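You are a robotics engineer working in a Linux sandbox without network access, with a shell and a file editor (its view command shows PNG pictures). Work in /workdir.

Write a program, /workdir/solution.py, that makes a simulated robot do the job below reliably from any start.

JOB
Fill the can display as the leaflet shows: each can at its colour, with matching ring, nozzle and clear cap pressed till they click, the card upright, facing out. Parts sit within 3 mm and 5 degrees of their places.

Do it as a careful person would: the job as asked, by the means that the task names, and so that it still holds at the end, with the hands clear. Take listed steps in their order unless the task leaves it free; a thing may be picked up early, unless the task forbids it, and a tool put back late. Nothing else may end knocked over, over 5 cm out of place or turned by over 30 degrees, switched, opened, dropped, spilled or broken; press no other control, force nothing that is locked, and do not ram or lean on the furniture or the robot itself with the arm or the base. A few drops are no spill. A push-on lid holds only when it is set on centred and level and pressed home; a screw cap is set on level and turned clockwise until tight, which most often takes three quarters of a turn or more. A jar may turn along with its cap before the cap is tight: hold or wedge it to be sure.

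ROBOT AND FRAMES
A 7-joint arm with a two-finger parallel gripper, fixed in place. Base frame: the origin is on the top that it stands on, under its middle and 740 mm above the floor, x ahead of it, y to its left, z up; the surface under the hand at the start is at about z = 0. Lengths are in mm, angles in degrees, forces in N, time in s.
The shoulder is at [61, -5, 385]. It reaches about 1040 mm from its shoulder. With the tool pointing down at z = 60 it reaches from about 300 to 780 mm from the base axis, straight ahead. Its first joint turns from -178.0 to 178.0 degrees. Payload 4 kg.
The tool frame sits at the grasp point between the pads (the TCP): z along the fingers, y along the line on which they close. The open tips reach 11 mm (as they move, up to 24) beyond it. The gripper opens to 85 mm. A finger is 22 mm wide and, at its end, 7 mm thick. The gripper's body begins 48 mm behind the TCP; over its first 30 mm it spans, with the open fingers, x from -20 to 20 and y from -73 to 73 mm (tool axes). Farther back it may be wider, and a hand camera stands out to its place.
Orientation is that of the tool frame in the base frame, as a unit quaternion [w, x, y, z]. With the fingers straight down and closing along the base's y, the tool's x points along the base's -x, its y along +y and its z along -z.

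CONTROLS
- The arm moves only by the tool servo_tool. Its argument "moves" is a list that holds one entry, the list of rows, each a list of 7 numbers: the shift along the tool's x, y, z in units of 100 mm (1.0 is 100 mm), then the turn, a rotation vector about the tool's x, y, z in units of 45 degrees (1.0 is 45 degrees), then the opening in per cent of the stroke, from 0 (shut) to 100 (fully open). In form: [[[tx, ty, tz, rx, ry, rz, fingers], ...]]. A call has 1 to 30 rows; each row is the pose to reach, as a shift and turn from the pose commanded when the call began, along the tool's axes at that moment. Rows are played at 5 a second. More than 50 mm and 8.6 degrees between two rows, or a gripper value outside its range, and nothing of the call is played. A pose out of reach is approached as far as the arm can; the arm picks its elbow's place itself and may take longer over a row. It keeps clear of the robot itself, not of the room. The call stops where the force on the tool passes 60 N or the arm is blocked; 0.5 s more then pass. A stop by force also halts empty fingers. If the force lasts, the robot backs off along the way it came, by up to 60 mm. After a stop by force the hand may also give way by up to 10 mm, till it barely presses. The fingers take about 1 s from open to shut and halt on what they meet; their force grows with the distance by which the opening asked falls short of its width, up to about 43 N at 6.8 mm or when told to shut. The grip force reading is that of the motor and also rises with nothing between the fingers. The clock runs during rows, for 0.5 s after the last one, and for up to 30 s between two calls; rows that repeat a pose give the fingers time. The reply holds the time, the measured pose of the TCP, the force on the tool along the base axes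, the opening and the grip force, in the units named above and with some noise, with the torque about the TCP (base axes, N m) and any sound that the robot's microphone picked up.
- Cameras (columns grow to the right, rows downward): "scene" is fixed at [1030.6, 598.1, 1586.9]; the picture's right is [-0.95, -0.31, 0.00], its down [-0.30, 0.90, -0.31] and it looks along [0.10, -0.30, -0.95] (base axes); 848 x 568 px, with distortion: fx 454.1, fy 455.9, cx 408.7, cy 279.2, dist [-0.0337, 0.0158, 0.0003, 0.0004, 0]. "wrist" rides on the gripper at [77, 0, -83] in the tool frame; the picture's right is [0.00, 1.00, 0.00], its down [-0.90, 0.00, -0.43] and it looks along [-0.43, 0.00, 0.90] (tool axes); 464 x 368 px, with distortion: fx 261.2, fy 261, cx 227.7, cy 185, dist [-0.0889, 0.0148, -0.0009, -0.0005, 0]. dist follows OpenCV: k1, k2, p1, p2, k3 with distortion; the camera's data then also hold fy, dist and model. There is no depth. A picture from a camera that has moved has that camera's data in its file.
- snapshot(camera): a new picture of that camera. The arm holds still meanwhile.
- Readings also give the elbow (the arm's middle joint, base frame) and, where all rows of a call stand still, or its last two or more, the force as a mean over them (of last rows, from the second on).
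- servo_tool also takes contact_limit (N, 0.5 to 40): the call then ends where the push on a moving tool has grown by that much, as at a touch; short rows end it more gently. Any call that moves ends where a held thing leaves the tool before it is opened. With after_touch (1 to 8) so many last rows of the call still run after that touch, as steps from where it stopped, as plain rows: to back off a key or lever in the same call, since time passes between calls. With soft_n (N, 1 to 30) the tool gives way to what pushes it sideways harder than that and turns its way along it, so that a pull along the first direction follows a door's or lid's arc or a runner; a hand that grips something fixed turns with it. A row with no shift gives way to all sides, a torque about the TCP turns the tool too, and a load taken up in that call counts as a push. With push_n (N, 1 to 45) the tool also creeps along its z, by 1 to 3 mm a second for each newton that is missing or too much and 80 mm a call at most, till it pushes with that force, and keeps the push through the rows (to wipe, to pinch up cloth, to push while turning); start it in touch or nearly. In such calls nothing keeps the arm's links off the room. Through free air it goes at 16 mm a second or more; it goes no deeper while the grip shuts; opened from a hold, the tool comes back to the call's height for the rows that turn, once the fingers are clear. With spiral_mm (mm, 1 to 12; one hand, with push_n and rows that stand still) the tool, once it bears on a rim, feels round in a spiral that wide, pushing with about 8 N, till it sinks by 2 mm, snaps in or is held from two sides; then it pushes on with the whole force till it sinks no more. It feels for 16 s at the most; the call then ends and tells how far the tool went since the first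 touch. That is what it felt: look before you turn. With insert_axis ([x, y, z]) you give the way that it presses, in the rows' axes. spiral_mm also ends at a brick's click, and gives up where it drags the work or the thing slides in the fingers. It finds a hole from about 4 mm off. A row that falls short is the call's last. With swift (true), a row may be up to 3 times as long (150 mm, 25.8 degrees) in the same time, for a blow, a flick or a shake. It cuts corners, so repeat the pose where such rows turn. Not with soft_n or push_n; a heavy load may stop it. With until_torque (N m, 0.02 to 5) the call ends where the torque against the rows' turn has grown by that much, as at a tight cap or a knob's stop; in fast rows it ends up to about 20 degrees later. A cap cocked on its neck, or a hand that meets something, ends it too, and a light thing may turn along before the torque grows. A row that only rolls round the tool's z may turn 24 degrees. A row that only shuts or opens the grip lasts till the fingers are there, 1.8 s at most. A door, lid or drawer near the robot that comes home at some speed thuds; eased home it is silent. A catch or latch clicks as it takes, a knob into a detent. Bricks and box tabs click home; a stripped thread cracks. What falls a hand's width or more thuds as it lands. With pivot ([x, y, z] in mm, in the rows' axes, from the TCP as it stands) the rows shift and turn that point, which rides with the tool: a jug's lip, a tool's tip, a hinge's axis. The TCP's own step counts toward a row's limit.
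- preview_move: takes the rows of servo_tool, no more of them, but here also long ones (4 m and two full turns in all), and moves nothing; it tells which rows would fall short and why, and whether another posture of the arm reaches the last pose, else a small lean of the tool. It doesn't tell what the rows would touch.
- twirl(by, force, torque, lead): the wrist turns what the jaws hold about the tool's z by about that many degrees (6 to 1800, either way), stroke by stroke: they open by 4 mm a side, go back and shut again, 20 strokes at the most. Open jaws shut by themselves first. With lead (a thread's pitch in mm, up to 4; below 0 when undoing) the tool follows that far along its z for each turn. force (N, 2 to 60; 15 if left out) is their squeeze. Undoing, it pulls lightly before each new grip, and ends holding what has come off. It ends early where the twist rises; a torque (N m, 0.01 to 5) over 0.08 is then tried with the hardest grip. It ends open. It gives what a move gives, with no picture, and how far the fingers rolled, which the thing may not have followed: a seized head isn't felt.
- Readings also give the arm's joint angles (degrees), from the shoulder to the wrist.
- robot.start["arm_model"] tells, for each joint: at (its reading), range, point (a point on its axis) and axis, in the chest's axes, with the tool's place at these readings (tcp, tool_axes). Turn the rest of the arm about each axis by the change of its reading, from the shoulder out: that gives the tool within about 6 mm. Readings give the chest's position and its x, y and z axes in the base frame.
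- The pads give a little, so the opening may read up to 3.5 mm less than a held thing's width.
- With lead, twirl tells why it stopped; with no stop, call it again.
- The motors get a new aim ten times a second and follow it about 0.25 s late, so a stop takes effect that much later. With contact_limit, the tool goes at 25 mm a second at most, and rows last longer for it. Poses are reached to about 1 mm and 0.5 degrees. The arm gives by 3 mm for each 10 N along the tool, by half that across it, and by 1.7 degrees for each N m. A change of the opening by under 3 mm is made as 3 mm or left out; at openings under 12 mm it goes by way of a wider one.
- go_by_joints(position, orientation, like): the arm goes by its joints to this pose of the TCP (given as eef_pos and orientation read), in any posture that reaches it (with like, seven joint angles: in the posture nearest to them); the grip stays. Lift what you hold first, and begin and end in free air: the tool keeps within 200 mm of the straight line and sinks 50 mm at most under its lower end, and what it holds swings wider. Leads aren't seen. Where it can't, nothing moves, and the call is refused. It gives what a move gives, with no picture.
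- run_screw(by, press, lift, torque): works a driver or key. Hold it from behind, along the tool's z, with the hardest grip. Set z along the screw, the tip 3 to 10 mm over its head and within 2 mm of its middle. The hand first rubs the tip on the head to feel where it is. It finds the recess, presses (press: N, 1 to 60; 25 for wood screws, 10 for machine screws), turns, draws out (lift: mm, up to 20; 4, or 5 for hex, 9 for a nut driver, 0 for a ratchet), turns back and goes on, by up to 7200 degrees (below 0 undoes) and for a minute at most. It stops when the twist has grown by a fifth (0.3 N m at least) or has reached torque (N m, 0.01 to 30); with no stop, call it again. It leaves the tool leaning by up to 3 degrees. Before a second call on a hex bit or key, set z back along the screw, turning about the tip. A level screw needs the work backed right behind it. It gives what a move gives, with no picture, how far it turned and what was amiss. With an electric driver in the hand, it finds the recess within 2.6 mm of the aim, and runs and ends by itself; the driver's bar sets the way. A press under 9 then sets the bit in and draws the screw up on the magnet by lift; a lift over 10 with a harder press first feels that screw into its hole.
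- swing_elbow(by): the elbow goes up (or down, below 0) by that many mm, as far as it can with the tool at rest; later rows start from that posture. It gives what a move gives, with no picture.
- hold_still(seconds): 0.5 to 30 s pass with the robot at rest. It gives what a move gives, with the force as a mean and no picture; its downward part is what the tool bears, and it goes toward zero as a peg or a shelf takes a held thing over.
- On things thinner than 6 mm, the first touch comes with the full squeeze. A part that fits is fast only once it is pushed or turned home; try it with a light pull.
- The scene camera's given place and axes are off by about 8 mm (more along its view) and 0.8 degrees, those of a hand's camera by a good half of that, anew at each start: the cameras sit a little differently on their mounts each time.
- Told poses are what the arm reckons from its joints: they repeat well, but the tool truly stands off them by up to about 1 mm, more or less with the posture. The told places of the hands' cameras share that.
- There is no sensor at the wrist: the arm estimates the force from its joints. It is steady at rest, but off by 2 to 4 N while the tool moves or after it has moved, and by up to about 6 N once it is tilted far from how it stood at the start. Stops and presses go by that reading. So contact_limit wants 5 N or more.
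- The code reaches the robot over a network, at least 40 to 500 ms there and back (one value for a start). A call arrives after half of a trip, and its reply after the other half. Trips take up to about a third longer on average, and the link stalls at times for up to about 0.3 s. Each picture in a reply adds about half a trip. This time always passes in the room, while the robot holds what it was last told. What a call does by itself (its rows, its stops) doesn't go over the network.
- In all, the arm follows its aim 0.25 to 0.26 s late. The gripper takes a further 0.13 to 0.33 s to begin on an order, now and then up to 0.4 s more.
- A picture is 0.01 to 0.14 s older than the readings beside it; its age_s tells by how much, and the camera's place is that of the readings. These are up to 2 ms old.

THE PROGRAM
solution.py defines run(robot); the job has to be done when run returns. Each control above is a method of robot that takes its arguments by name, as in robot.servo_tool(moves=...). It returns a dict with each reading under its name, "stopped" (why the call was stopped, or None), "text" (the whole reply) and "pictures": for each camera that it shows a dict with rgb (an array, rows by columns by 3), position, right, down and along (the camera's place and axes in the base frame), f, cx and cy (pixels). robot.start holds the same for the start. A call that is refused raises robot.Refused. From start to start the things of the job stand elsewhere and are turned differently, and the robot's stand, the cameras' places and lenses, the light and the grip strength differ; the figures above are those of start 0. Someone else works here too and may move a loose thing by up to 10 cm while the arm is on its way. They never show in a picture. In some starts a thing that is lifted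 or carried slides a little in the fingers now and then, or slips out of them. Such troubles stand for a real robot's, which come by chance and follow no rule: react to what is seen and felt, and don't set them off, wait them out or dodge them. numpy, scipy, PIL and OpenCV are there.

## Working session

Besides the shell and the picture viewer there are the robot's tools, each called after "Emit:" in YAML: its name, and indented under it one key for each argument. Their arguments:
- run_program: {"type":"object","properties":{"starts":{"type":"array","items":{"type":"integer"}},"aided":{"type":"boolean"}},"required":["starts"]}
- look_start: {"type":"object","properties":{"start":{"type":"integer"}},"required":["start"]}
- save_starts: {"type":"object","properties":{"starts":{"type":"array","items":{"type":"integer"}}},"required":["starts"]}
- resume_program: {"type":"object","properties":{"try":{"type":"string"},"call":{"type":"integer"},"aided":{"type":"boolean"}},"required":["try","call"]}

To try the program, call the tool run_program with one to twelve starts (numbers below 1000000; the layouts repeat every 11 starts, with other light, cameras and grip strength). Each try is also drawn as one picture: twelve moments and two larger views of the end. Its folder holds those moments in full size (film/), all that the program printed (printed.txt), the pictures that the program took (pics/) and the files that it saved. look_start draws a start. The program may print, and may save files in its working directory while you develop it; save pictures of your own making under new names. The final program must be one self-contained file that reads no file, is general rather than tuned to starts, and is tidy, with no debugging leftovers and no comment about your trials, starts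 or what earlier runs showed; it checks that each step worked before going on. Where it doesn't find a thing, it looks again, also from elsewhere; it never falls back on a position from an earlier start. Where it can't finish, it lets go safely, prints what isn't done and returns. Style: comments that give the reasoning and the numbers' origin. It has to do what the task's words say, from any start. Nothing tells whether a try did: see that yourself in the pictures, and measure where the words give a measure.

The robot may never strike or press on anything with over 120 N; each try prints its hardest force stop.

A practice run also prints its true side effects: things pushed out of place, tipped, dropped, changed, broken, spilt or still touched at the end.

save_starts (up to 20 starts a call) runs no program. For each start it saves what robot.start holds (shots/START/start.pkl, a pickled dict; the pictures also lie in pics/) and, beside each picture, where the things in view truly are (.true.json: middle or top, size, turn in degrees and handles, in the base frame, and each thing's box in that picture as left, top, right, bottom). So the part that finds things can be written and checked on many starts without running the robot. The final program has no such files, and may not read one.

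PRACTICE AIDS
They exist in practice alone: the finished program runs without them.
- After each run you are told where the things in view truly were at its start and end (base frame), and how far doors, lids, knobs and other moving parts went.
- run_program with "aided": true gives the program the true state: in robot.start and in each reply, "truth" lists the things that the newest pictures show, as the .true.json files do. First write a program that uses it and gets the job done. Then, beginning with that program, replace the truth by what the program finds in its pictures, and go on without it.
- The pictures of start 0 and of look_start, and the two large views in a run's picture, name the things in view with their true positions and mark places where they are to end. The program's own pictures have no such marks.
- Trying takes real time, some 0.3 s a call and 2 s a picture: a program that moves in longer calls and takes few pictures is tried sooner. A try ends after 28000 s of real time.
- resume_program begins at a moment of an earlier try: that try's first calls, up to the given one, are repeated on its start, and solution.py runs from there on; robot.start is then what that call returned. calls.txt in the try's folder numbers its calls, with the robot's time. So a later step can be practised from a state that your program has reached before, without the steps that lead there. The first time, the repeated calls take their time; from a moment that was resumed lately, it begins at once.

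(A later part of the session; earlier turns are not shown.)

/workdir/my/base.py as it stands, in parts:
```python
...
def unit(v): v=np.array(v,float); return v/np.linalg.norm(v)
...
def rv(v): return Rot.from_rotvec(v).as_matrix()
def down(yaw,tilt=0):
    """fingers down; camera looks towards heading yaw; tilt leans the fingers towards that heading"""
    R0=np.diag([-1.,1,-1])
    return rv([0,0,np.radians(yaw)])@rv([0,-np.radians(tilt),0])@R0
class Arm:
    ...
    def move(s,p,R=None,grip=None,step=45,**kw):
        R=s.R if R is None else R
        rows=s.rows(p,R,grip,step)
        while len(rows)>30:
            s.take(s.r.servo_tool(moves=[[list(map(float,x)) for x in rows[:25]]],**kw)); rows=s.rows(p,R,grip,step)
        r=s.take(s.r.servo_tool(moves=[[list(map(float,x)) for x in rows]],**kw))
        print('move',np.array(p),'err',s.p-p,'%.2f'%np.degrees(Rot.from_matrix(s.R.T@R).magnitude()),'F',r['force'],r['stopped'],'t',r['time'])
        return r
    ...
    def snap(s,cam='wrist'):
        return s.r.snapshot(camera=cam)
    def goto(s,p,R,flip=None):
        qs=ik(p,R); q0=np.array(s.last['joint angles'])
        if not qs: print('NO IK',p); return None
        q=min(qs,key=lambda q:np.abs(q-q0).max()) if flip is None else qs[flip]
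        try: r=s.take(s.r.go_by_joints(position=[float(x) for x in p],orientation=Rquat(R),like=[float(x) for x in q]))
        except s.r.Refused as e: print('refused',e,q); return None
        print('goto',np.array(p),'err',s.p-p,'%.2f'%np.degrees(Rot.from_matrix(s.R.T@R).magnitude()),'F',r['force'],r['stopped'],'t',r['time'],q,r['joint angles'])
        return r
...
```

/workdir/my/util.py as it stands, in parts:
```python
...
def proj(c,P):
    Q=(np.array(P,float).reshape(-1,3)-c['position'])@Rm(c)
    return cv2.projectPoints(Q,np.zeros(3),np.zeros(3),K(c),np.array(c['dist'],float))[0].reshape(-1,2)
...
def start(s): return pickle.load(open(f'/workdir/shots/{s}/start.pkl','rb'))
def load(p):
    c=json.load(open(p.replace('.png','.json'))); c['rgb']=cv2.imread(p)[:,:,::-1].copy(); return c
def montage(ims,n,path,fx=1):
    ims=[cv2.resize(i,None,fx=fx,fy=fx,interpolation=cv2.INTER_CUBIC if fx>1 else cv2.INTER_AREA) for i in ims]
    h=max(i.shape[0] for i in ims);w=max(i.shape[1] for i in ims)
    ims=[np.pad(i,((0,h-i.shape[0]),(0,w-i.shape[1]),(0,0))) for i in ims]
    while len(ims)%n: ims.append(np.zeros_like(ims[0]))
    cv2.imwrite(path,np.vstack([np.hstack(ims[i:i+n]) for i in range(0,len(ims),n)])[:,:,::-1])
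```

Emit:
run_program:
  starts: [0,1,2,3,4,5,6,7,8,9,10,11]

```text
start 0: the program ran to its end; ended at 31 s after 18 calls; force stops 0; side effects: none; picture: runs/008_start0/film.png
truly, at the start (base frame, mm): can display holder middle [505.0, 114.0, 15.0], turned -30.0 degrees; red pocket can middle [406.0, -227.0, 71.0], turned 144.0 degrees; yellow pocket can middle [510.0, -186.0, 71.0], turned -177.0 degrees; green pocket can middle [414.0, -133.0, 71.0], turned -153.0 degrees; blue pocket can middle [551.0, -112.0, 71.0], turned -168.0 degrees; display card middle [603.0, -178.0, 41.0], turned 83.0 degrees; red colour ring middle [538.0, 316.0, 14.0], turned 101.0 degrees; spray nozzle middle [605.0, 412.0, 16.0], turned 90.0 degrees; clear overcap middle [619.0, 516.0, 28.0], turned 80.0 degrees; yellow colour ring middle [366.0, 293.0, 6.0], turned 81.0 degrees; spray nozzle middle [528.0, 412.0, 16.0], turned 90.0 degrees; clear overcap middle [534.0, 460.0, 28.0], turned 177.0 degrees; green colour ring middle [653.0, 432.0, 11.0], turned -86.0 degrees; spray nozzle middle [500.0, 415.0, 16.0], turned 170.0 degrees; clear overcap middle [384.0, 565.0, 20.0], turned 106.0 degrees; blue colour ring middle [464.0, 327.0, 14.0], turned 139.0 degrees
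truly, at the end (base frame, mm): can display holder middle [505.0, 114.0, 15.0], turned -30.0 degrees; red pocket can middle [406.0, -227.0, 71.0], turned 144.0 degrees; yellow pocket can middle [510.0, -186.0, 71.0], turned -177.0 degrees; green pocket can middle [414.0, -133.0, 71.0], turned -153.0 degrees; blue pocket can middle [551.0, -112.0, 71.0], turned -168.0 degrees; display card middle [603.0, -178.0, 41.0], turned 83.0 degrees; red colour ring middle [538.0, 316.0, 14.0], turned 101.0 degrees; spray nozzle middle [605.0, 412.0, 16.0], turned 90.0 degrees; clear overcap middle [619.0, 516.0, 28.0], turned 80.0 degrees; yellow colour ring middle [366.0, 293.0, 6.0], turned 81.0 degrees; spray nozzle middle [528.0, 412.0, 16.0], turned 90.0 degrees; clear overcap middle [534.0, 460.0, 28.0], turned 177.0 degrees; green colour ring middle [653.0, 432.0, 11.0], turned -86.0 degrees; spray nozzle middle [500.0, 415.0, 16.0], turned 170.0 degrees; clear overcap middle [384.0, 565.0, 20.0], turned 106.0 degrees; blue colour ring middle [464.0, 327.0, 14.0], turned 139.0 degrees
real 40.832672357559204

start 1: the program ran to its end; ended at 30 s after 18 calls; force stops 0; side effects: none; picture: runs/008_start1/film.png
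truly, at the start (base frame, mm): can display holder middle [682.0, 90.0, 15.0], turned 124.0 degrees; red pocket can middle [806.0, -217.0, 71.0], turned -42.0 degrees; yellow pocket can middle [874.0, -147.0, 71.0], turned -116.0 degrees; green pocket can middle [656.0, -76.0, 22.0], turned -136.0 degrees; blue pocket can middle [787.0, -94.0, 71.0], turned -129.0 degrees; display card middle [909.0, -89.0, 41.0], turned 135.0 degrees; red colour ring middle [506.0, 250.0, 14.0], turned 57.0 degrees; spray nozzle middle [526.0, 330.0, 16.0], turned 135.0 degrees; clear overcap middle [467.0, 406.0, 28.0], turned 160.0 degrees; yellow colour ring middle [415.0, 88.0, 14.0], turned 93.0 degrees; spray nozzle middle [471.0, 276.0, 16.0], turned 135.0 degrees; clear overcap middle [407.0, 346.0, 28.0], turned -92.0 degrees; green colour ring middle [571.0, 285.0, 14.0], turned 135.0 degrees; spray nozzle middle [417.0, 222.0, 16.0], turned 135.0 degrees; clear overcap middle [298.0, 317.0, 20.0], turned -173.0 degrees; blue colour ring middle [455.0, 196.0, 14.0], turned -60.0 degrees
truly, at the end (base frame, mm): can display holder middle [682.0, 90.0, 15.0], turned 124.0 degrees; red pocket can middle [806.0, -217.0, 71.0], turned -42.0 degrees; yellow pocket can middle [874.0, -147.0, 71.0], turned -116.0 degrees; green pocket can middle [656.0, -76.0, 22.0], turned -136.0 degrees; blue pocket can middle [787.0, -94.0, 71.0], turned -129.0 degrees; display card middle [909.0, -89.0, 41.0], turned 135.0 degrees; red colour ring middle [506.0, 250.0, 14.0], turned 57.0 degrees; spray nozzle middle [526.0, 330.0, 16.0], turned 135.0 degrees; clear overcap middle [467.0, 406.0, 28.0], turned 160.0 degrees; yellow colour ring middle [415.0, 88.0, 14.0], turned 93.0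 degrees; spray nozzle middle [471.0, 276.0, 16.0], turned 135.0 degrees; clear overcap middle [407.0, 346.0, 28.0], turned -92.0 degrees; green colour ring middle [571.0, 285.0, 14.0], turned 135.0 degrees; spray nozzle middle [417.0, 222.0, 16.0], turned 135.0 degrees; clear overcap middle [298.0, 317.0, 20.0], turned -173.0 degrees; blue colour ring middle [455.0, 196.0, 14.0], turned -60.0 degrees
real 46.85126447677612

start 2: the program ran to its end; ended at 32 s after 18 calls; force stops 0; side effects: none; picture: runs/008_start2/film.png
truly, at the start (base frame, mm): can display holder middle [656.0, 69.0, 15.0], turned 23.0 degrees; red pocket can middle [778.0, -256.0, 71.0], turned 157.0 degrees; yellow pocket can middle [881.0, -172.0, 71.0], turned -45.0 degrees; green pocket can middle [743.0, -153.0, 71.0], turned -139.0 degrees; blue pocket can middle [787.0, -73.0, 71.0], turned -101.0 degrees; display card middle [898.0, -73.0, 41.0], turned 131.0 degrees; red colour ring middle [568.0, 200.0, 6.0], turned 72.0 degrees; spray nozzle middle [526.0, 331.0, 16.0], turned 135.0 degrees; clear overcap middle [453.0, 411.0, 28.0], turned 47.0 degrees; yellow colour ring middle [438.0, 87.0, 11.0], turned -14.0 degrees; spray nozzle middle [458.0, 235.0, 16.0], turned -43.0 degrees; clear overcap middle [356.0, 372.0, 20.0], turned 61.0 degrees; green colour ring middle [595.0, 267.0, 14.0], turned -142.0 degrees; spray nozzle middle [417.0, 222.0, 16.0], turned 135.0 degrees; clear overcap middle [244.0, 238.0, 23.0], turned 69.0 degrees; blue colour ring middle [479.0, 148.0, 14.0], turned 142.0 degrees
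truly, at the end (base frame, mm): can display holder middle [656.0, 69.0, 15.0], turned 23.0 degrees; red pocket can middle [778.0, -256.0, 71.0], turned 157.0 degrees; yellow pocket can middle [881.0, -172.0, 71.0], turned -45.0 degrees; green pocket can middle [743.0, -153.0, 71.0], turned -139.0 degrees; blue pocket can middle [787.0, -73.0, 71.0], turned -101.0 degrees; display card middle [898.0, -73.0, 41.0], turned 131.0 degrees; red colour ring middle [568.0, 200.0, 6.0], turned 72.0 degrees; spray nozzle middle [526.0, 331.0, 16.0], turned 135.0 degrees; clear overcap middle [453.0, 411.0, 28.0], turned 47.0 degrees; yellow colour ring middle [438.0, 87.0, 11.0], turned -14.0 degrees; spray nozzle middle [458.0, 235.0, 16.0], turned -43.0 degrees; clear overcap middle [356.0, 372.0, 20.0], turned 61.0 degrees; green colour ring middle [595.0, 267.0, 14.0], turned -142.0 degrees; spray nozzle middle [417.0, 222.0, 16.0], turned 135.0 degrees; clear overcap middle [244.0, 238.0, 23.0], turned 69.0 degrees; blue colour ring middle [479.0, 148.0, 14.0], turned 142.0 degrees
real 44.81061005592346

start 3: the program ran to its end; ended at 34 s after 18 calls; force stops 0; side effects: none; picture: runs/008_start3/film.png
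truly, at the start (base frame, mm): can display holder middle [517.0, 191.0, 15.0], turned 173.0 degrees; red pocket can middle [699.0, -147.0, 71.0], turned 173.0 degrees; yellow pocket can middle [775.0, -70.0, 71.0], turned 113.0 degrees; green pocket can middle [616.0, -49.0, 71.0], turned -137.0 degrees; blue pocket can middle [664.0, 2.0, 71.0], turned 79.0 degrees; display card middle [768.0, 36.0, 41.0], turned 133.0 degrees; red colour ring middle [375.0, 372.0, 14.0], turned 135.0 degrees; spray nozzle middle [384.0, 472.0, 16.0], turned 135.0 degrees; clear overcap middle [173.0, 462.0, 20.0], turned -32.0 degrees; yellow colour ring middle [266.0, 263.0, 14.0], turned 135.0 degrees; spray nozzle middle [322.0, 449.0, 16.0], turned -38.0 degrees; clear overcap middle [278.0, 470.0, 28.0], turned 135.0 degrees; green colour ring middle [449.0, 453.0, 14.0], turned -109.0 degrees; spray nozzle middle [270.0, 353.0, 16.0], turned 67.0 degrees; clear overcap middle [314.0, 530.0, 28.0], turned -164.0 degrees; blue colour ring middle [321.0, 318.0, 14.0], turned 135.0 degrees
truly, at the end (base frame, mm): can display holder middle [517.0, 191.0, 15.0], turned 173.0 degrees; red pocket can middle [699.0, -147.0, 71.0], turned 173.0 degrees; yellow pocket can middle [775.0, -70.0, 71.0], turned 113.0 degrees; green pocket can middle [616.0, -49.0, 71.0], turned -137.0 degrees; blue pocket can middle [664.0, 2.0, 71.0], turned 79.0 degrees; display card middle [768.0, 36.0, 41.0], turned 133.0 degrees; red colour ring middle [375.0, 372.0, 14.0], turned 135.0 degrees; spray nozzle middle [384.0, 472.0, 16.0], turned 135.0 degrees; clear overcap middle [173.0, 462.0, 20.0], turned -32.0 degrees; yellow colour ring middle [266.0, 263.0, 14.0], turned 135.0 degrees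; spray nozzle middle [322.0, 449.0, 16.0], turned -38.0 degrees; clear overcap middle [278.0, 470.0, 28.0], turned 135.0 degrees; green colour ring middle [449.0, 453.0, 14.0], turned -109.0 degrees; spray nozzle middle [270.0, 353.0, 16.0], turned 67.0 degrees; clear overcap middle [314.0, 530.0, 28.0], turned -164.0 degrees; blue colour ring middle [321.0, 318.0, 14.0], turned 135.0 degrees
real 49.59026551246643

start 4: the program ran to its end; ended at 27 s after 18 calls; force stops 0; side effects: none; picture: runs/008_start4/film.png
truly, at the start (base frame, mm): can display holder middle [557.0, 91.0, 15.0], turned 141.0 degrees; red pocket can middle [763.0, -201.0, 71.0], turned 144.0 degrees; yellow pocket can middle [820.0, -102.0, 71.0], turned -136.0 degrees; green pocket can middle [684.0, -85.0, 71.0], turned 131.0 degrees; blue pocket can middle [761.0, -42.0, 71.0], turned -136.0 degrees; display card middle [851.0, -12.0, 41.0], turned 134.0 degrees; red colour ring middle [456.0, 267.0, 14.0], turned -95.0 degrees; spray nozzle middle [380.0, 405.0, 16.0], turned -117.0 degrees; clear overcap middle [322.0, 421.0, 28.0], turned -65.0 degrees; yellow colour ring middle [337.0, 193.0, 14.0], turned 135.0 degrees; spray nozzle middle [365.0, 342.0, 16.0], turned 5.0 degrees; clear overcap middle [351.0, 505.0, 20.0], turned -123.0 degrees; green colour ring middle [525.0, 340.0, 14.0], turned 41.0 degrees; spray nozzle middle [352.0, 280.0, 16.0], turned -172.0 degrees; clear overcap middle [204.0, 359.0, 20.0], turned 63.0 degrees; blue colour ring middle [390.0, 237.0, 14.0], turned -129.0 degrees
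truly, at the end (base frame, mm): can display holder middle [557.0, 91.0, 15.0], turned 141.0 degrees; red pocket can middle [763.0, -201.0, 71.0], turned 144.0 degrees; yellow pocket can middle [820.0, -102.0, 71.0], turned -136.0 degrees; green pocket can middle [684.0, -85.0, 71.0], turned 131.0 degrees; blue pocket can middle [761.0, -42.0, 71.0], turned -136.0 degrees; display card middle [851.0, -12.0, 41.0], turned 134.0 degrees; red colour ring middle [456.0, 267.0, 14.0], turned -95.0 degrees; spray nozzle middle [380.0, 405.0, 16.0], turned -117.0 degrees; clear overcap middle [322.0, 421.0, 28.0], turned -65.0 degrees; yellow colour ring middle [337.0, 193.0, 14.0], turned 135.0 degrees; spray nozzle middle [365.0, 342.0, 16.0], turned 5.0 degrees; clear overcap middle [351.0, 505.0, 20.0], turned -123.0 degrees; green colour ring middle [525.0, 340.0, 14.0], turned 41.0 degrees; spray nozzle middle [352.0, 280.0, 16.0], turned -172.0 degrees; clear overcap middle [204.0, 359.0, 20.0], turned 63.0 degrees; blue colour ring middle [390.0, 237.0, 14.0], turned -129.0 degrees
real 43.1175901889801

start 5: the program ran to its end; ended at 26 s after 18 calls; force stops 0; side effects: none; picture: runs/008_start5/film.png
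truly, at the start (base frame, mm): can display holder middle [622.0, 51.0, 15.0], turned -8.0 degrees; red pocket can middle [819.0, -224.0, 71.0], turned 79.0 degrees; yellow pocket can middle [889.0, -304.0, 63.0], turned 169.0 degrees; green pocket can middle [741.0, -165.0, 71.0], turned 121.0 degrees; blue pocket can middle [790.0, -103.0, 71.0], turned 162.0 degrees; display card middle [896.0, -50.0, 41.0], turned 138.0 degrees; red colour ring middle [511.0, 221.0, 14.0], turned 17.0 degrees; spray nozzle middle [526.0, 331.0, 16.0], turned 135.0 degrees; clear overcap middle [432.0, 407.0, 26.0], turned -29.0 degrees; yellow colour ring middle [383.0, 117.0, 14.0], turned 27.0 degrees; spray nozzle middle [501.0, 296.0, 16.0], turned -47.0 degrees; clear overcap middle [296.0, 313.0, 20.0], turned -146.0 degrees; green colour ring middle [628.0, 283.0, 10.0], turned 45.0 degrees; spray nozzle middle [422.0, 197.0, 16.0], turned 162.0 degrees; clear overcap middle [363.0, 257.0, 28.0], turned 49.0 degrees; blue colour ring middle [448.0, 151.0, 14.0], turned -83.0 degrees
truly, at the end (base frame, mm): can display holder middle [622.0, 51.0, 15.0], turned -8.0 degrees; red pocket can middle [819.0, -224.0, 71.0], turned 79.0 degrees; yellow pocket can middle [889.0, -304.0, 63.0], turned 169.0 degrees; green pocket can middle [741.0, -165.0, 71.0], turned 121.0 degrees; blue pocket can middle [790.0, -103.0, 71.0], turned 162.0 degrees; display card middle [896.0, -50.0, 41.0], turned 138.0 degrees; red colour ring middle [511.0, 221.0, 14.0], turned 17.0 degrees; spray nozzle middle [526.0, 331.0, 16.0], turned 135.0 degrees; clear overcap middle [432.0, 407.0, 26.0], turned -29.0 degrees; yellow colour ring middle [383.0, 117.0, 14.0], turned 27.0 degrees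; spray nozzle middle [501.0, 296.0, 16.0], turned -47.0 degrees; clear overcap middle [296.0, 313.0, 20.0], turned -146.0 degrees; green colour ring middle [628.0, 283.0, 10.0], turned 45.0 degrees; spray nozzle middle [422.0, 197.0, 16.0], turned 162.0 degrees; clear overcap middle [363.0, 257.0, 28.0], turned 49.0 degrees; blue colour ring middle [448.0, 151.0, 14.0], turned -83.0 degrees
real 36.75823783874512

start 6: the program ran to its end; ended at 33 s after 18 calls; force stops 0; side effects: none; picture: runs/008_start6/film.png
truly, at the start (base frame, mm): can display holder middle [362.0, 320.0, 15.0], turned -172.0 degrees; red pocket can middle [254.0, 0.0, 71.0], turned -35.0 degrees; yellow pocket can middle [356.0, 13.0, 71.0], turned 172.0 degrees; green pocket can middle [273.0, 140.0, 71.0], turned -53.0 degrees; blue pocket can middle [353.0, 144.0, 71.0], turned 148.0 degrees; display card middle [446.0, 43.0, 41.0], turned 82.0 degrees; red colour ring middle [401.0, 561.0, 14.0], turned 88.0 degrees; spray nozzle middle [455.0, 612.0, 16.0], turned 90.0 degrees; clear overcap middle [292.0, 761.0, 20.0], turned -63.0 degrees; yellow colour ring middle [215.0, 527.0, 14.0], turned -49.0 degrees; spray nozzle middle [378.0, 612.0, 16.0], turned 90.0 degrees; clear overcap middle [379.0, 686.0, 28.0], turned 90.0 degrees; green colour ring middle [502.0, 549.0, 11.0], turned 165.0 degrees; spray nozzle middle [301.0, 612.0, 16.0], turned 90.0 degrees; clear overcap middle [452.0, 683.0, 28.0], turned -146.0 degrees; blue colour ring middle [301.0, 548.0, 14.0], turned 90.0 degrees
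truly, at the end (base frame, mm): can display holder middle [362.0, 320.0, 15.0], turned -172.0 degrees; red pocket can middle [254.0, 0.0, 71.0], turned -35.0 degrees; yellow pocket can middle [356.0, 13.0, 71.0], turned 172.0 degrees; green pocket can middle [273.0, 140.0, 71.0], turned -53.0 degrees; blue pocket can middle [353.0, 144.0, 71.0], turned 148.0 degrees; display card middle [446.0, 43.0, 41.0], turned 82.0 degrees; red colour ring middle [401.0, 561.0, 14.0], turned 88.0 degrees; spray nozzle middle [455.0, 612.0, 16.0], turned 90.0 degrees; clear overcap middle [292.0, 761.0, 20.0], turned -63.0 degrees; yellow colour ring middle [215.0, 527.0, 14.0], turned -49.0 degrees; spray nozzle middle [378.0, 612.0, 16.0], turned 90.0 degrees; clear overcap middle [379.0, 686.0, 28.0], turned 90.0 degrees; green colour ring middle [502.0, 549.0, 11.0], turned 165.0 degrees; spray nozzle middle [301.0, 612.0, 16.0], turned 90.0 degrees; clear overcap middle [452.0, 683.0, 28.0], turned -146.0 degrees; blue colour ring middle [301.0, 548.0, 14.0], turned 90.0 degrees
real 51.42586827278137

start 7: the program ran to its end; ended at 29 s after 18 calls; force stops 0; side effects: none; picture: runs/008_start7/film.png
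truly, at the start (base frame, mm): can display holder middle [384.0, 344.0, 15.0], turned 71.0 degrees; red pocket can middle [281.0, -119.0, 22.0], turned -179.0 degrees; yellow pocket can middle [363.0, -72.0, 63.0], turned 46.0 degrees; green pocket can middle [267.0, 132.0, 71.0], turned 137.0 degrees; blue pocket can middle [392.0, 132.0, 71.0], turned 112.0 degrees; display card middle [441.0, 49.0, 41.0], turned 87.0 degrees; red colour ring middle [364.0, 550.0, 14.0], turned -74.0 degrees; spray nozzle middle [456.0, 612.0, 16.0], turned 90.0 degrees; clear overcap middle [415.0, 759.0, 20.0], turned 4.0 degrees; yellow colour ring middle [225.0, 548.0, 14.0], turned 90.0 degrees; spray nozzle middle [369.0, 617.0, 16.0], turned 145.0 degrees; clear overcap middle [456.0, 693.0, 28.0], turned 5.0 degrees; green colour ring middle [456.0, 548.0, 14.0], turned 90.0 degrees; spray nozzle middle [302.0, 612.0, 16.0], turned 90.0 degrees; clear overcap middle [254.0, 676.0, 28.0], turned -45.0 degrees; blue colour ring middle [302.0, 548.0, 14.0], turned 90.0 degrees
truly, at the end (base frame, mm): can display holder middle [384.0, 344.0, 15.0], turned 71.0 degrees; red pocket can middle [281.0, -119.0, 22.0], turned -179.0 degrees; yellow pocket can middle [363.0, -72.0, 63.0], turned 46.0 degrees; green pocket can middle [267.0, 132.0, 71.0], turned 137.0 degrees; blue pocket can middle [392.0, 132.0, 71.0], turned 112.0 degrees; display card middle [441.0, 49.0, 41.0], turned 87.0 degrees; red colour ring middle [364.0, 550.0, 14.0], turned -74.0 degrees; spray nozzle middle [456.0, 612.0, 16.0], turned 90.0 degrees; clear overcap middle [415.0, 759.0, 20.0], turned 4.0 degrees; yellow colour ring middle [225.0, 548.0, 14.0], turned 90.0 degrees; spray nozzle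 middle [369.0, 617.0, 16.0], turned 145.0 degrees; clear overcap middle [456.0, 693.0, 28.0], turned 5.0 degrees; green colour ring middle [456.0, 548.0, 14.0], turned 90.0 degrees; spray nozzle middle [302.0, 612.0, 16.0], turned 90.0 degrees; clear overcap middle [254.0, 676.0, 28.0], turned -45.0 degrees; blue colour ring middle [302.0, 548.0, 14.0], turned 90.0 degrees
real 48.78352999687195

start 8: the program ran to its end; ended at 28 s after 18 calls; force stops 0; side effects: none; picture: runs/008_start8/film.png
truly, at the start (base frame, mm): can display holder middle [655.0, 55.0, 15.0], turned -112.0 degrees; red pocket can middle [822.0, -254.0, 71.0], turned -3.0 degrees; yellow pocket can middle [878.0, -170.0, 71.0], turned 26.0 degrees; green pocket can middle [719.0, -143.0, 71.0], turned 118.0 degrees; blue pocket can middle [770.0, -80.0, 71.0], turned 101.0 degrees; display card middle [867.0, -50.0, 41.0], turned 144.0 degrees; red colour ring middle [541.0, 241.0, 14.0], turned -13.0 degrees; spray nozzle middle [526.0, 331.0, 16.0], turned 135.0 degrees; clear overcap middle [425.0, 437.0, 20.0], turned 101.0 degrees; yellow colour ring middle [428.0, 76.0, 10.0], turned 149.0 degrees; spray nozzle middle [431.0, 266.0, 16.0], turned -141.0 degrees; clear overcap middle [419.0, 328.0, 28.0], turned 135.0 degrees; green colour ring middle [623.0, 285.0, 11.0], turned -120.0 degrees; spray nozzle middle [448.0, 199.0, 16.0], turned -63.0 degrees; clear overcap middle [251.0, 249.0, 20.0], turned -97.0 degrees; blue colour ring middle [530.0, 139.0, 6.0], turned -53.0 degrees
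truly, at the end (base frame, mm): can display holder middle [655.0, 55.0, 15.0], turned -112.0 degrees; red pocket can middle [822.0, -254.0, 71.0], turned -3.0 degrees; yellow pocket can middle [878.0, -170.0, 71.0], turned 26.0 degrees; green pocket can middle [719.0, -143.0, 71.0], turned 118.0 degrees; blue pocket can middle [770.0, -80.0, 71.0], turned 101.0 degrees; display card middle [867.0, -50.0, 41.0], turned 144.0 degrees; red colour ring middle [541.0, 241.0, 14.0], turned -13.0 degrees; spray nozzle middle [526.0, 331.0, 16.0], turned 135.0 degrees; clear overcap middle [425.0, 437.0, 20.0], turned 101.0 degrees; yellow colour ring middle [428.0, 76.0, 10.0], turned 149.0 degrees; spray nozzle middle [431.0, 266.0, 16.0], turned -141.0 degrees; clear overcap middle [419.0, 328.0, 28.0], turned 135.0 degrees; green colour ring middle [623.0, 285.0, 11.0], turned -120.0 degrees; spray nozzle middle [448.0, 199.0, 16.0], turned -63.0 degrees; clear overcap middle [251.0, 249.0, 20.0], turned -97.0 degrees; blue colour ring middle [530.0, 139.0, 6.0], turned -53.0 degrees
real 45.11225938796997

start 9: the program ran to its end; ended at 30 s after 18 calls; force stops 0; side effects: none; picture: runs/008_start9/film.png
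truly, at the start (base frame, mm): can display holder middle [592.0, 117.0, 15.0], turned -150.0 degrees; red pocket can middle [822.0, -307.0, 22.0], turned 43.0 degrees; yellow pocket can middle [833.0, -211.0, 63.0], turned -49.0 degrees; green pocket can middle [677.0, -131.0, 71.0], turned 142.0 degrees; blue pocket can middle [748.0, -48.0, 71.0], turned -135.0 degrees; display card middle [838.0, -18.0, 41.0], turned 135.0 degrees; red colour ring middle [446.0, 302.0, 14.0], turned 135.0 degrees; spray nozzle middle [438.0, 421.0, 16.0], turned -150.0 degrees; clear overcap middle [392.0, 471.0, 28.0], turned -150.0 degrees; yellow colour ring middle [360.0, 118.0, 6.0], turned 42.0 degrees; spray nozzle middle [383.0, 378.0, 16.0], turned 49.0 degrees; clear overcap middle [268.0, 392.0, 25.0], turned 12.0 degrees; green colour ring middle [517.0, 408.0, 10.0], turned 34.0 degrees; spray nozzle middle [366.0, 282.0, 16.0], turned 131.0 degrees; clear overcap middle [180.0, 344.0, 20.0], turned -179.0 degrees; blue colour ring middle [400.0, 203.0, 12.0], turned -24.0 degrees
truly, at the end (base frame, mm): can display holder middle [592.0, 117.0, 15.0], turned -150.0 degrees; red pocket can middle [822.0, -307.0, 22.0], turned 43.0 degrees; yellow pocket can middle [833.0, -211.0, 63.0], turned -49.0 degrees; green pocket can middle [677.0, -131.0, 71.0], turned 142.0 degrees; blue pocket can middle [748.0, -48.0, 71.0], turned -135.0 degrees; display card middle [838.0, -18.0, 41.0], turned 135.0 degrees; red colour ring middle [446.0, 302.0, 14.0], turned 135.0 degrees; spray nozzle middle [438.0, 421.0, 16.0], turned -150.0 degrees; clear overcap middle [392.0, 471.0, 28.0], turned -150.0 degrees; yellow colour ring middle [360.0, 118.0, 6.0], turned 42.0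 degrees; spray nozzle middle [383.0, 378.0, 16.0], turned 49.0 degrees; clear overcap middle [268.0, 392.0, 25.0], turned 12.0 degrees; green colour ring middle [517.0, 408.0, 10.0], turned 34.0 degrees; spray nozzle middle [366.0, 282.0, 16.0], turned 131.0 degrees; clear overcap middle [180.0, 344.0, 20.0], turned -179.0 degrees; blue colour ring middle [400.0, 203.0, 12.0], turned -24.0 degrees
real 46.25952696800232

start 10: the program ran to its end; ended at 28 s after 18 calls; force stops 0; side effects: none; picture: runs/008_start10/film.png
truly, at the start (base frame, mm): can display holder middle [461.0, -103.0, 15.0], turned 123.0 degrees; red pocket can middle [191.0, -244.0, 71.0], turned -101.0 degrees; yellow pocket can middle [120.0, -306.0, 63.0], turned -113.0 degrees; green pocket can middle [260.0, -205.0, 71.0], turned 137.0 degrees; blue pocket can middle [321.0, -240.0, 71.0], turned -19.0 degrees; display card middle [354.0, -351.0, 41.0], turned 47.0 degrees; red colour ring middle [635.0, 33.0, 14.0], turned -23.0 degrees; spray nozzle middle [755.0, 40.0, 16.0], turned 45.0 degrees; clear overcap middle [805.0, 142.0, 28.0], turned -173.0 degrees; yellow colour ring middle [546.0, 158.0, 14.0], turned 45.0 degrees; spray nozzle middle [741.0, 95.0, 16.0], turned -28.0 degrees; clear overcap middle [674.0, 223.0, 28.0], turned 60.0 degrees; green colour ring middle [675.0, -30.0, 11.0], turned 19.0 degrees; spray nozzle middle [649.0, 171.0, 16.0], turned -73.0 degrees; clear overcap middle [769.0, 245.0, 20.0], turned -171.0 degrees; blue colour ring middle [600.0, 118.0, 14.0], turned -134.0 degrees
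truly, at the end (base frame, mm): can display holder middle [461.0, -103.0, 15.0], turned 123.0 degrees; red pocket can middle [191.0, -244.0, 71.0], turned -101.0 degrees; yellow pocket can middle [120.0, -306.0, 63.0], turned -113.0 degrees; green pocket can middle [260.0, -205.0, 71.0], turned 137.0 degrees; blue pocket can middle [321.0, -240.0, 71.0], turned -19.0 degrees; display card middle [354.0, -351.0, 41.0], turned 47.0 degrees; red colour ring middle [635.0, 33.0, 14.0], turned -23.0 degrees; spray nozzle middle [755.0, 40.0, 16.0], turned 45.0 degrees; clear overcap middle [805.0, 142.0, 28.0], turned -173.0 degrees; yellow colour ring middle [546.0, 158.0, 14.0], turned 45.0 degrees; spray nozzle middle [741.0, 95.0, 16.0], turned -28.0 degrees; clear overcap middle [674.0, 223.0, 28.0], turned 60.0 degrees; green colour ring middle [675.0, -30.0, 11.0], turned 19.0 degrees; spray nozzle middle [649.0, 171.0, 16.0], turned -73.0 degrees; clear overcap middle [769.0, 245.0, 20.0], turned -171.0 degrees; blue colour ring middle [600.0, 118.0, 14.0], turned -134.0 degrees
real 45.25241732597351

start 11: the program ran to its end; ended at 26 s after 18 calls; force stops 0; side effects: none; picture: runs/008_start11/film.png
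truly, at the start (base frame, mm): can display holder middle [505.0, 114.0, 15.0], turned -30.0 degrees; red pocket can middle [406.0, -227.0, 71.0], turned 144.0 degrees; yellow pocket can middle [510.0, -186.0, 71.0], turned -177.0 degrees; green pocket can middle [414.0, -133.0, 71.0], turned -153.0 degrees; blue pocket can middle [551.0, -112.0, 71.0], turned -168.0 degrees; display card middle [603.0, -178.0, 41.0], turned 83.0 degrees; red colour ring middle [538.0, 316.0, 14.0], turned 101.0 degrees; spray nozzle middle [605.0, 412.0, 16.0], turned 90.0 degrees; clear overcap middle [619.0, 516.0, 28.0], turned 80.0 degrees; yellow colour ring middle [366.0, 293.0, 6.0], turned 81.0 degrees; spray nozzle middle [528.0, 412.0, 16.0], turned 90.0 degrees; clear overcap middle [534.0, 460.0, 28.0], turned 177.0 degrees; green colour ring middle [653.0, 432.0, 11.0], turned -86.0 degrees; spray nozzle middle [500.0, 415.0, 16.0], turned 170.0 degrees; clear overcap middle [384.0, 565.0, 20.0], turned 106.0 degrees; blue colour ring middle [464.0, 327.0, 14.0], turned 139.0 degrees
truly, at the end (base frame, mm): can display holder middle [505.0, 114.0, 15.0], turned -30.0 degrees; red pocket can middle [406.0, -227.0, 71.0], turned 144.0 degrees; yellow pocket can middle [510.0, -186.0, 71.0], turned -177.0 degrees; green pocket can middle [414.0, -133.0, 71.0], turned -153.0 degrees; blue pocket can middle [551.0, -112.0, 71.0], turned -168.0 degrees; display card middle [603.0, -178.0, 41.0], turned 83.0 degrees; red colour ring middle [538.0, 316.0, 14.0], turned 101.0 degrees; spray nozzle middle [605.0, 412.0, 16.0], turned 90.0 degrees; clear overcap middle [619.0, 516.0, 28.0], turned 80.0 degrees; yellow colour ring middle [366.0, 293.0, 6.0], turned 81.0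 degrees; spray nozzle middle [528.0, 412.0, 16.0], turned 90.0 degrees; clear overcap middle [534.0, 460.0, 28.0], turned 177.0 degrees; green colour ring middle [653.0, 432.0, 11.0], turned -86.0 degrees; spray nozzle middle [500.0, 415.0, 16.0], turned 170.0 degrees; clear overcap middle [384.0, 565.0, 20.0], turned 106.0 degrees; blue colour ring middle [464.0, 327.0, 14.0], turned 139.0 degrees
real 36.424540758132935
```

```bash
cd /workdir; stat -c '%y %n' runs/008_start*/solution.py runs/008_start*/printed.txt | sort | cut -c12-19,36-; cut -c1-170 runs/008_start0/log.txt; grep -c -E "refused|NO IK" runs/008_start*/log.txt | tr '\n' ' '; python3 -c "
import sys,glob; sys.path.insert(0,'my')
from util import *
ims=[]
for s in (0,3,6,10):
    fs=sorted(glob.glob(f'runs/008_start{s}/pics/*wrist.png'))[1:]
    ims+=[load(f)['rgb'][::-1,::-1] for f in fs]
montage(ims,8,'my/a.png',.53)
"
```

```text
18:53:52 runs/008_start6/solution.py
18:53:54 runs/008_start3/solution.py
18:53:55 runs/008_start8/solution.py
18:53:56 runs/008_start1/solution.py
18:54:41 runs/008_start8/printed.txt
18:54:42 runs/008_start4/solution.py
18:54:42 runs/008_start9/solution.py
18:54:42 runs/008_start10/solution.py
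18:54:43 runs/008_start1/printed.txt
18:54:44 runs/008_start6/printed.txt
18:54:45 runs/008_start3/printed.txt
18:54:45 runs/008_start7/solution.py
18:55:26 runs/008_start4/printed.txt
18:55:28 runs/008_start10/printed.txt
18:55:29 runs/008_start9/printed.txt
18:55:33 runs/008_start2/solution.py
18:55:34 runs/008_start7/printed.txt
18:55:35 runs/008_start0/solution.py
18:55:36 runs/008_start11/solution.py
18:55:37 runs/008_start5/solution.py
18:56:14 runs/008_start11/printed.txt
18:56:15 runs/008_start5/printed.txt
18:56:17 runs/008_start0/printed.txt
18:56:19 runs/008_start2/printed.txt
move [ 525.  -141.2  400. ] err [-0.6 -0.2  0.5] 0.16 F [0.3, -1.2, 0.3] None t 1.2
goto [ 524.4 -141.4  400.5] err [0.2 0.1 0.5] 0.16 F [-0.2, -1.5, -0.5] None t 4.9 [-16.93  24.76   0.    75.67   0.    79.57 -88.16] [-16.3, 24.8, 1.6, 75.5, -0.9, 79.8,
goto [ 275.32 -215.32  421.32] err [ 0.18 -0.18  0.18] 0.22 F [1.9, -0.5, 1.0] None t 10.2 [-45.    -9.93   0.   114.11   0.    62.32  -0.  ] [-41.0, -9.9, 3.3, 114.0, 1.
goto [357.85 -63.31 421.32] err [-0.35  0.01 -0.22] 0.38 F [-0.2, -2.4, -0.1] None t 12.9 [-12.    -9.93   0.   114.11   0.    62.32   0.  ] [-12.3, -10.0, -0.2, 114.2, 0
goto [344.28 109.12 421.32] err [ 0.32  0.28 -0.12] 0.15 F [0.5, -2.8, 0.4] None t 15.7 [ 21.    -9.93   0.   114.11   0.    62.32   0.  ] [21.0, -9.8, 0.2, 114.0, 0.0, 6
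goto [238.98 246.35 421.32] err [-0.58  0.35 -0.22] 0.30 F [0.8, -1.1, -0.2] None t 18.3 [ 54.    -9.93   0.   114.11   0.    62.32   0.  ] [51.8, -9.8, -1.9, 114.0, -0.2
goto [362.92 416.93 386.88] err [-0.12  0.17  0.22] 0.33 F [0.6, -3.3, 0.7] None t 22.0 [ 54.     7.69   0.   117.15   0.    14.66  -0.  ] [51.3, 7.8, -2.8, 116.7, 1.2, 1
goto [541.12 184.69 386.88] err [ 0.28  0.01 -0.28] 0.39 F [-0.2, -0.4, -1.0] None t 24.7 [ 21.     7.69   0.   117.15   0.    14.66   0.  ] [21.7, 7.7, 1.4, 117.4, -3.1,
goto [ 564.09 -107.15  386.88] err [ 0.11 -0.65  0.22] 0.26 F [1.2, 1.1, 0.9] None t 27.5 [-12.     7.69   0.   117.15   0.    14.66   0.  ] [-9.8, 7.6, 2.9, 117.3, -3.1,
goto [ 424.41 -364.41  386.88] err [0.49 0.11 0.02] 0.19 F [1.6, 1.9, -0.3] None t 30.2 [-45.     7.69   0.   117.15   0.    14.66  -0.  ] [-43.1, 7.6, 2.5, 117.3, -3.3, 
runs/008_start0/log.txt:0 runs/008_start1/log.txt:0 runs/008_start10/log.txt:1 runs/008_start11/log.txt:0 runs/008_start2/log.txt:1 runs/008_start3/log.txt:0 runs/008_start4/log.txt:0 runs/008_start5/log.txt:0 runs/008_start6/log.txt:0 runs/008_start7/log.txt:0 runs/008_start8/log.txt:1 runs/008_start9/log.txt:0 
```

View /workdir/my/a.png

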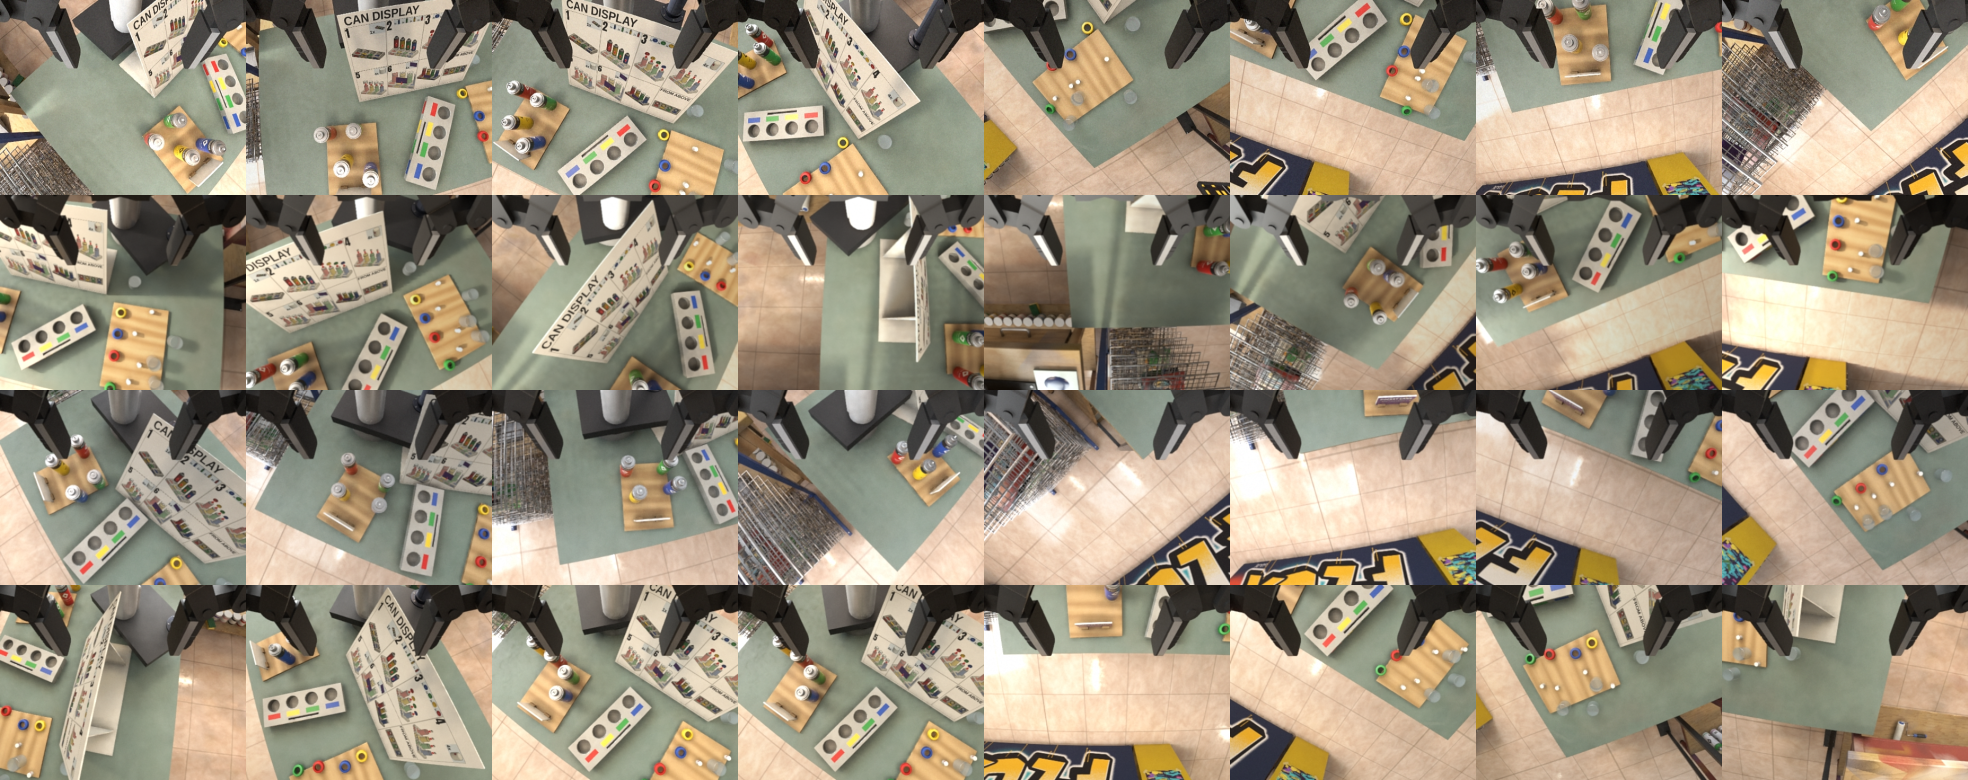

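```bash
cd /workdir; grep -h -B1 -E "refused|NO IK" runs/008_start*/log.txt | cut -c1-420
cat my/base.py > solution.py; cat >> solution.py <<'EOF'
def run(robot):
    import builtins,pickle
    global print
    f=open('log.txt','w'); print=lambda *a,**k: builtins.print(*a,file=f,flush=True)
    a=Arm(robot)
    c=robot.start['pictures']['scene']; o=np.array(c['position']); al=np.array(c['along'])
    a.move(a.p*[1,1,0]+[0,0,450])
    a.goto(a.p,down(-60))
    W=np.array([400,520,900.]); v=unit(W-o)
    z=unit(np.cross(v,[0,0,1])); z=z if z[0]>0 else -z
    z=unit(z-[0,0,.3]); z=unit(z-v*(z@v))
    W=np.array([250,520,800.])
    a.goto([560,420,600],down(220,-60))
    for k,g in ((0,100),(90,100),(90,50),(90,0),(180,100)):
        x=unit(np.cross(v,z)); x=x if x[2]>0 else -x
        R=np.array([x,np.cross(z,x),z]).T@rv([0,0,np.radians(k)])
        a.goto(W+309.5*z,R); a.hold(g,2); a.snap('scene'); a.snap()
        pickle.dump((a.p,a.R,a.last['joint angles'],a.last['opening']),open(f'pose{k}_{g}.pkl','wb'))
EOF
```

```text
goto [357.85 -63.31 421.32] err [-0.45 -0.29  0.08] 0.14 F [-0.2, 0.3, -1.9] None t 15.2 [-12.    -9.93   0.   114.11   0.    62.32   0.  ] [-11.8, -10.0, 0.6, 114.2, 0.0, 62.3, 0.2]
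refused it found no way there; nothing moved [-45.    -9.93   0.   114.11   0.    62.32  -0.  ]
--
goto [357.85 -63.31 421.32] err [-0.05 -0.49 -0.22] 0.22 F [1.9, -0.5, -0.3] None t 17.0 [-12.    -9.93   0.   114.11   0.    62.32   0.  ] [-11.7, -9.8, 0.6, 114.0, 0.0, 62.5, 0.3]
refused it found no way there; nothing moved [-45.    -9.93   0.   114.11   0.    62.32  -0.  ]
--
goto [ 485.1 -245.   399.8] err [0.2 0.4 0.1] 0.21 F [0.6, 1.5, -0.6] None t 4.9 [-29.96  25.5    0.    74.63   0.    79.87 -86.84] [-30.7, 25.6, -0.9, 74.4, 0.3, 80.0, -87.2]
refused it found no way there; nothing moved [-45.    -9.93   0.   114.11   0.    62.32  -0.  ]
```

Emit:
run_program:
  starts: [5]

```text
start 5: the program ran to its end; ended at 41 s after 23 calls; force stops 0; side effects: none; picture: runs/009_start5/film.png
truly, at the start (base frame, mm): can display holder middle [622.0, 51.0, 15.0], turned -8.0 degrees; red pocket can middle [819.0, -224.0, 71.0], turned 79.0 degrees; yellow pocket can middle [889.0, -304.0, 63.0], turned 169.0 degrees; green pocket can middle [741.0, -165.0, 71.0], turned 121.0 degrees; blue pocket can middle [790.0, -103.0, 71.0], turned 162.0 degrees; display card middle [896.0, -50.0, 41.0], turned 138.0 degrees; red colour ring middle [511.0, 221.0, 14.0], turned 17.0 degrees; spray nozzle middle [526.0, 331.0, 16.0], turned 135.0 degrees; clear overcap middle [432.0, 407.0, 26.0], turned -29.0 degrees; yellow colour ring middle [383.0, 117.0, 14.0], turned 27.0 degrees; spray nozzle middle [501.0, 296.0, 16.0], turned -47.0 degrees; clear overcap middle [296.0, 313.0, 20.0], turned -146.0 degrees; green colour ring middle [628.0, 283.0, 10.0], turned 45.0 degrees; spray nozzle middle [422.0, 197.0, 16.0], turned 162.0 degrees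; clear overcap middle [363.0, 257.0, 28.0], turned 49.0 degrees; blue colour ring middle [448.0, 151.0, 14.0], turned -83.0 degrees
truly, at the end (base frame, mm): can display holder middle [622.0, 51.0, 15.0], turned -8.0 degrees; red pocket can middle [819.0, -224.0, 71.0], turned 79.0 degrees; yellow pocket can middle [889.0, -304.0, 63.0], turned 169.0 degrees; green pocket can middle [741.0, -165.0, 71.0], turned 121.0 degrees; blue pocket can middle [790.0, -103.0, 71.0], turned 162.0 degrees; display card middle [896.0, -50.0, 41.0], turned 138.0 degrees; red colour ring middle [511.0, 221.0, 14.0], turned 17.0 degrees; spray nozzle middle [526.0, 331.0, 16.0], turned 135.0 degrees; clear overcap middle [432.0, 407.0, 26.0], turned -29.0 degrees; yellow colour ring middle [383.0, 117.0, 14.0], turned 27.0 degrees; spray nozzle middle [501.0, 296.0, 16.0], turned -47.0 degrees; clear overcap middle [296.0, 313.0, 20.0], turned -146.0 degrees; green colour ring middle [628.0, 283.0, 10.0], turned 45.0 degrees; spray nozzle middle [422.0, 197.0, 16.0], turned 162.0 degrees; clear overcap middle [363.0, 257.0, 28.0], turned 49.0 degrees; blue colour ring middle [448.0, 151.0, 14.0], turned -83.0 degrees
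```

```bash
cd /workdir; grep -E "refused|NO IK" runs/009_start5/log.txt; cat > my/m2.py <<'EOF'
import sys,glob; sys.path.insert(0,'/workdir/my')
from util import *
d='runs/009_start5/'
fs=sorted(glob.glob(d+'pics/*scene.png'))[1:]
ims=[]
for f,(k,g) in zip(fs,((0,100),(90,100),(90,50),(90,0),(180,100))):
    if (k,g)==(180,100): continue
    c=load(f); p,R,q,op=pickle.load(open(d+f'pose{k}_{g}.pkl','rb'))
    s=2.; z,u=np.meshgrid(np.arange(-360,60,1/s),np.arange(150,-120,-1/s))
    ax=0 if k%180==0 else 1
    P=p+z[...,None]*R[:,2]+u[...,None]*R[:,ax]
    uv=proj(c,P).reshape(*u.shape,2).astype(np.float32)
    im=cv2.remap(c['rgb'],uv[...,0],uv[...,1],cv2.INTER_CUBIC); im=(255*(im/255)**.6).astype(np.uint8)
    for a in range(-350,51,50):
        for b in range(-100,151,50): cv2.drawMarker(im,(int((a+360)*s),int((150-b)*s)),(255,0,0) if a==0 or b==0 else (0,160,255),cv2.MARKER_CROSS,9)
    ims.append(im); print(np.linalg.norm(p-c['position']),(p-c['position'])@R,op)
montage(ims,2,'my/a.png')
EOF
python3 my/m2.py
```

```text
1018.4249505977356 [-132.3842718   991.64098688  190.55691465] 85.1
1019.1266309934208 [992.33968019 132.5547678  190.55257188] 85.1
1019.1749996933795 [992.37224755 132.64573028 190.57836324] 42.3
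1018.432432712156 [991.83118835 131.78874156 190.01905538] 0.0
```

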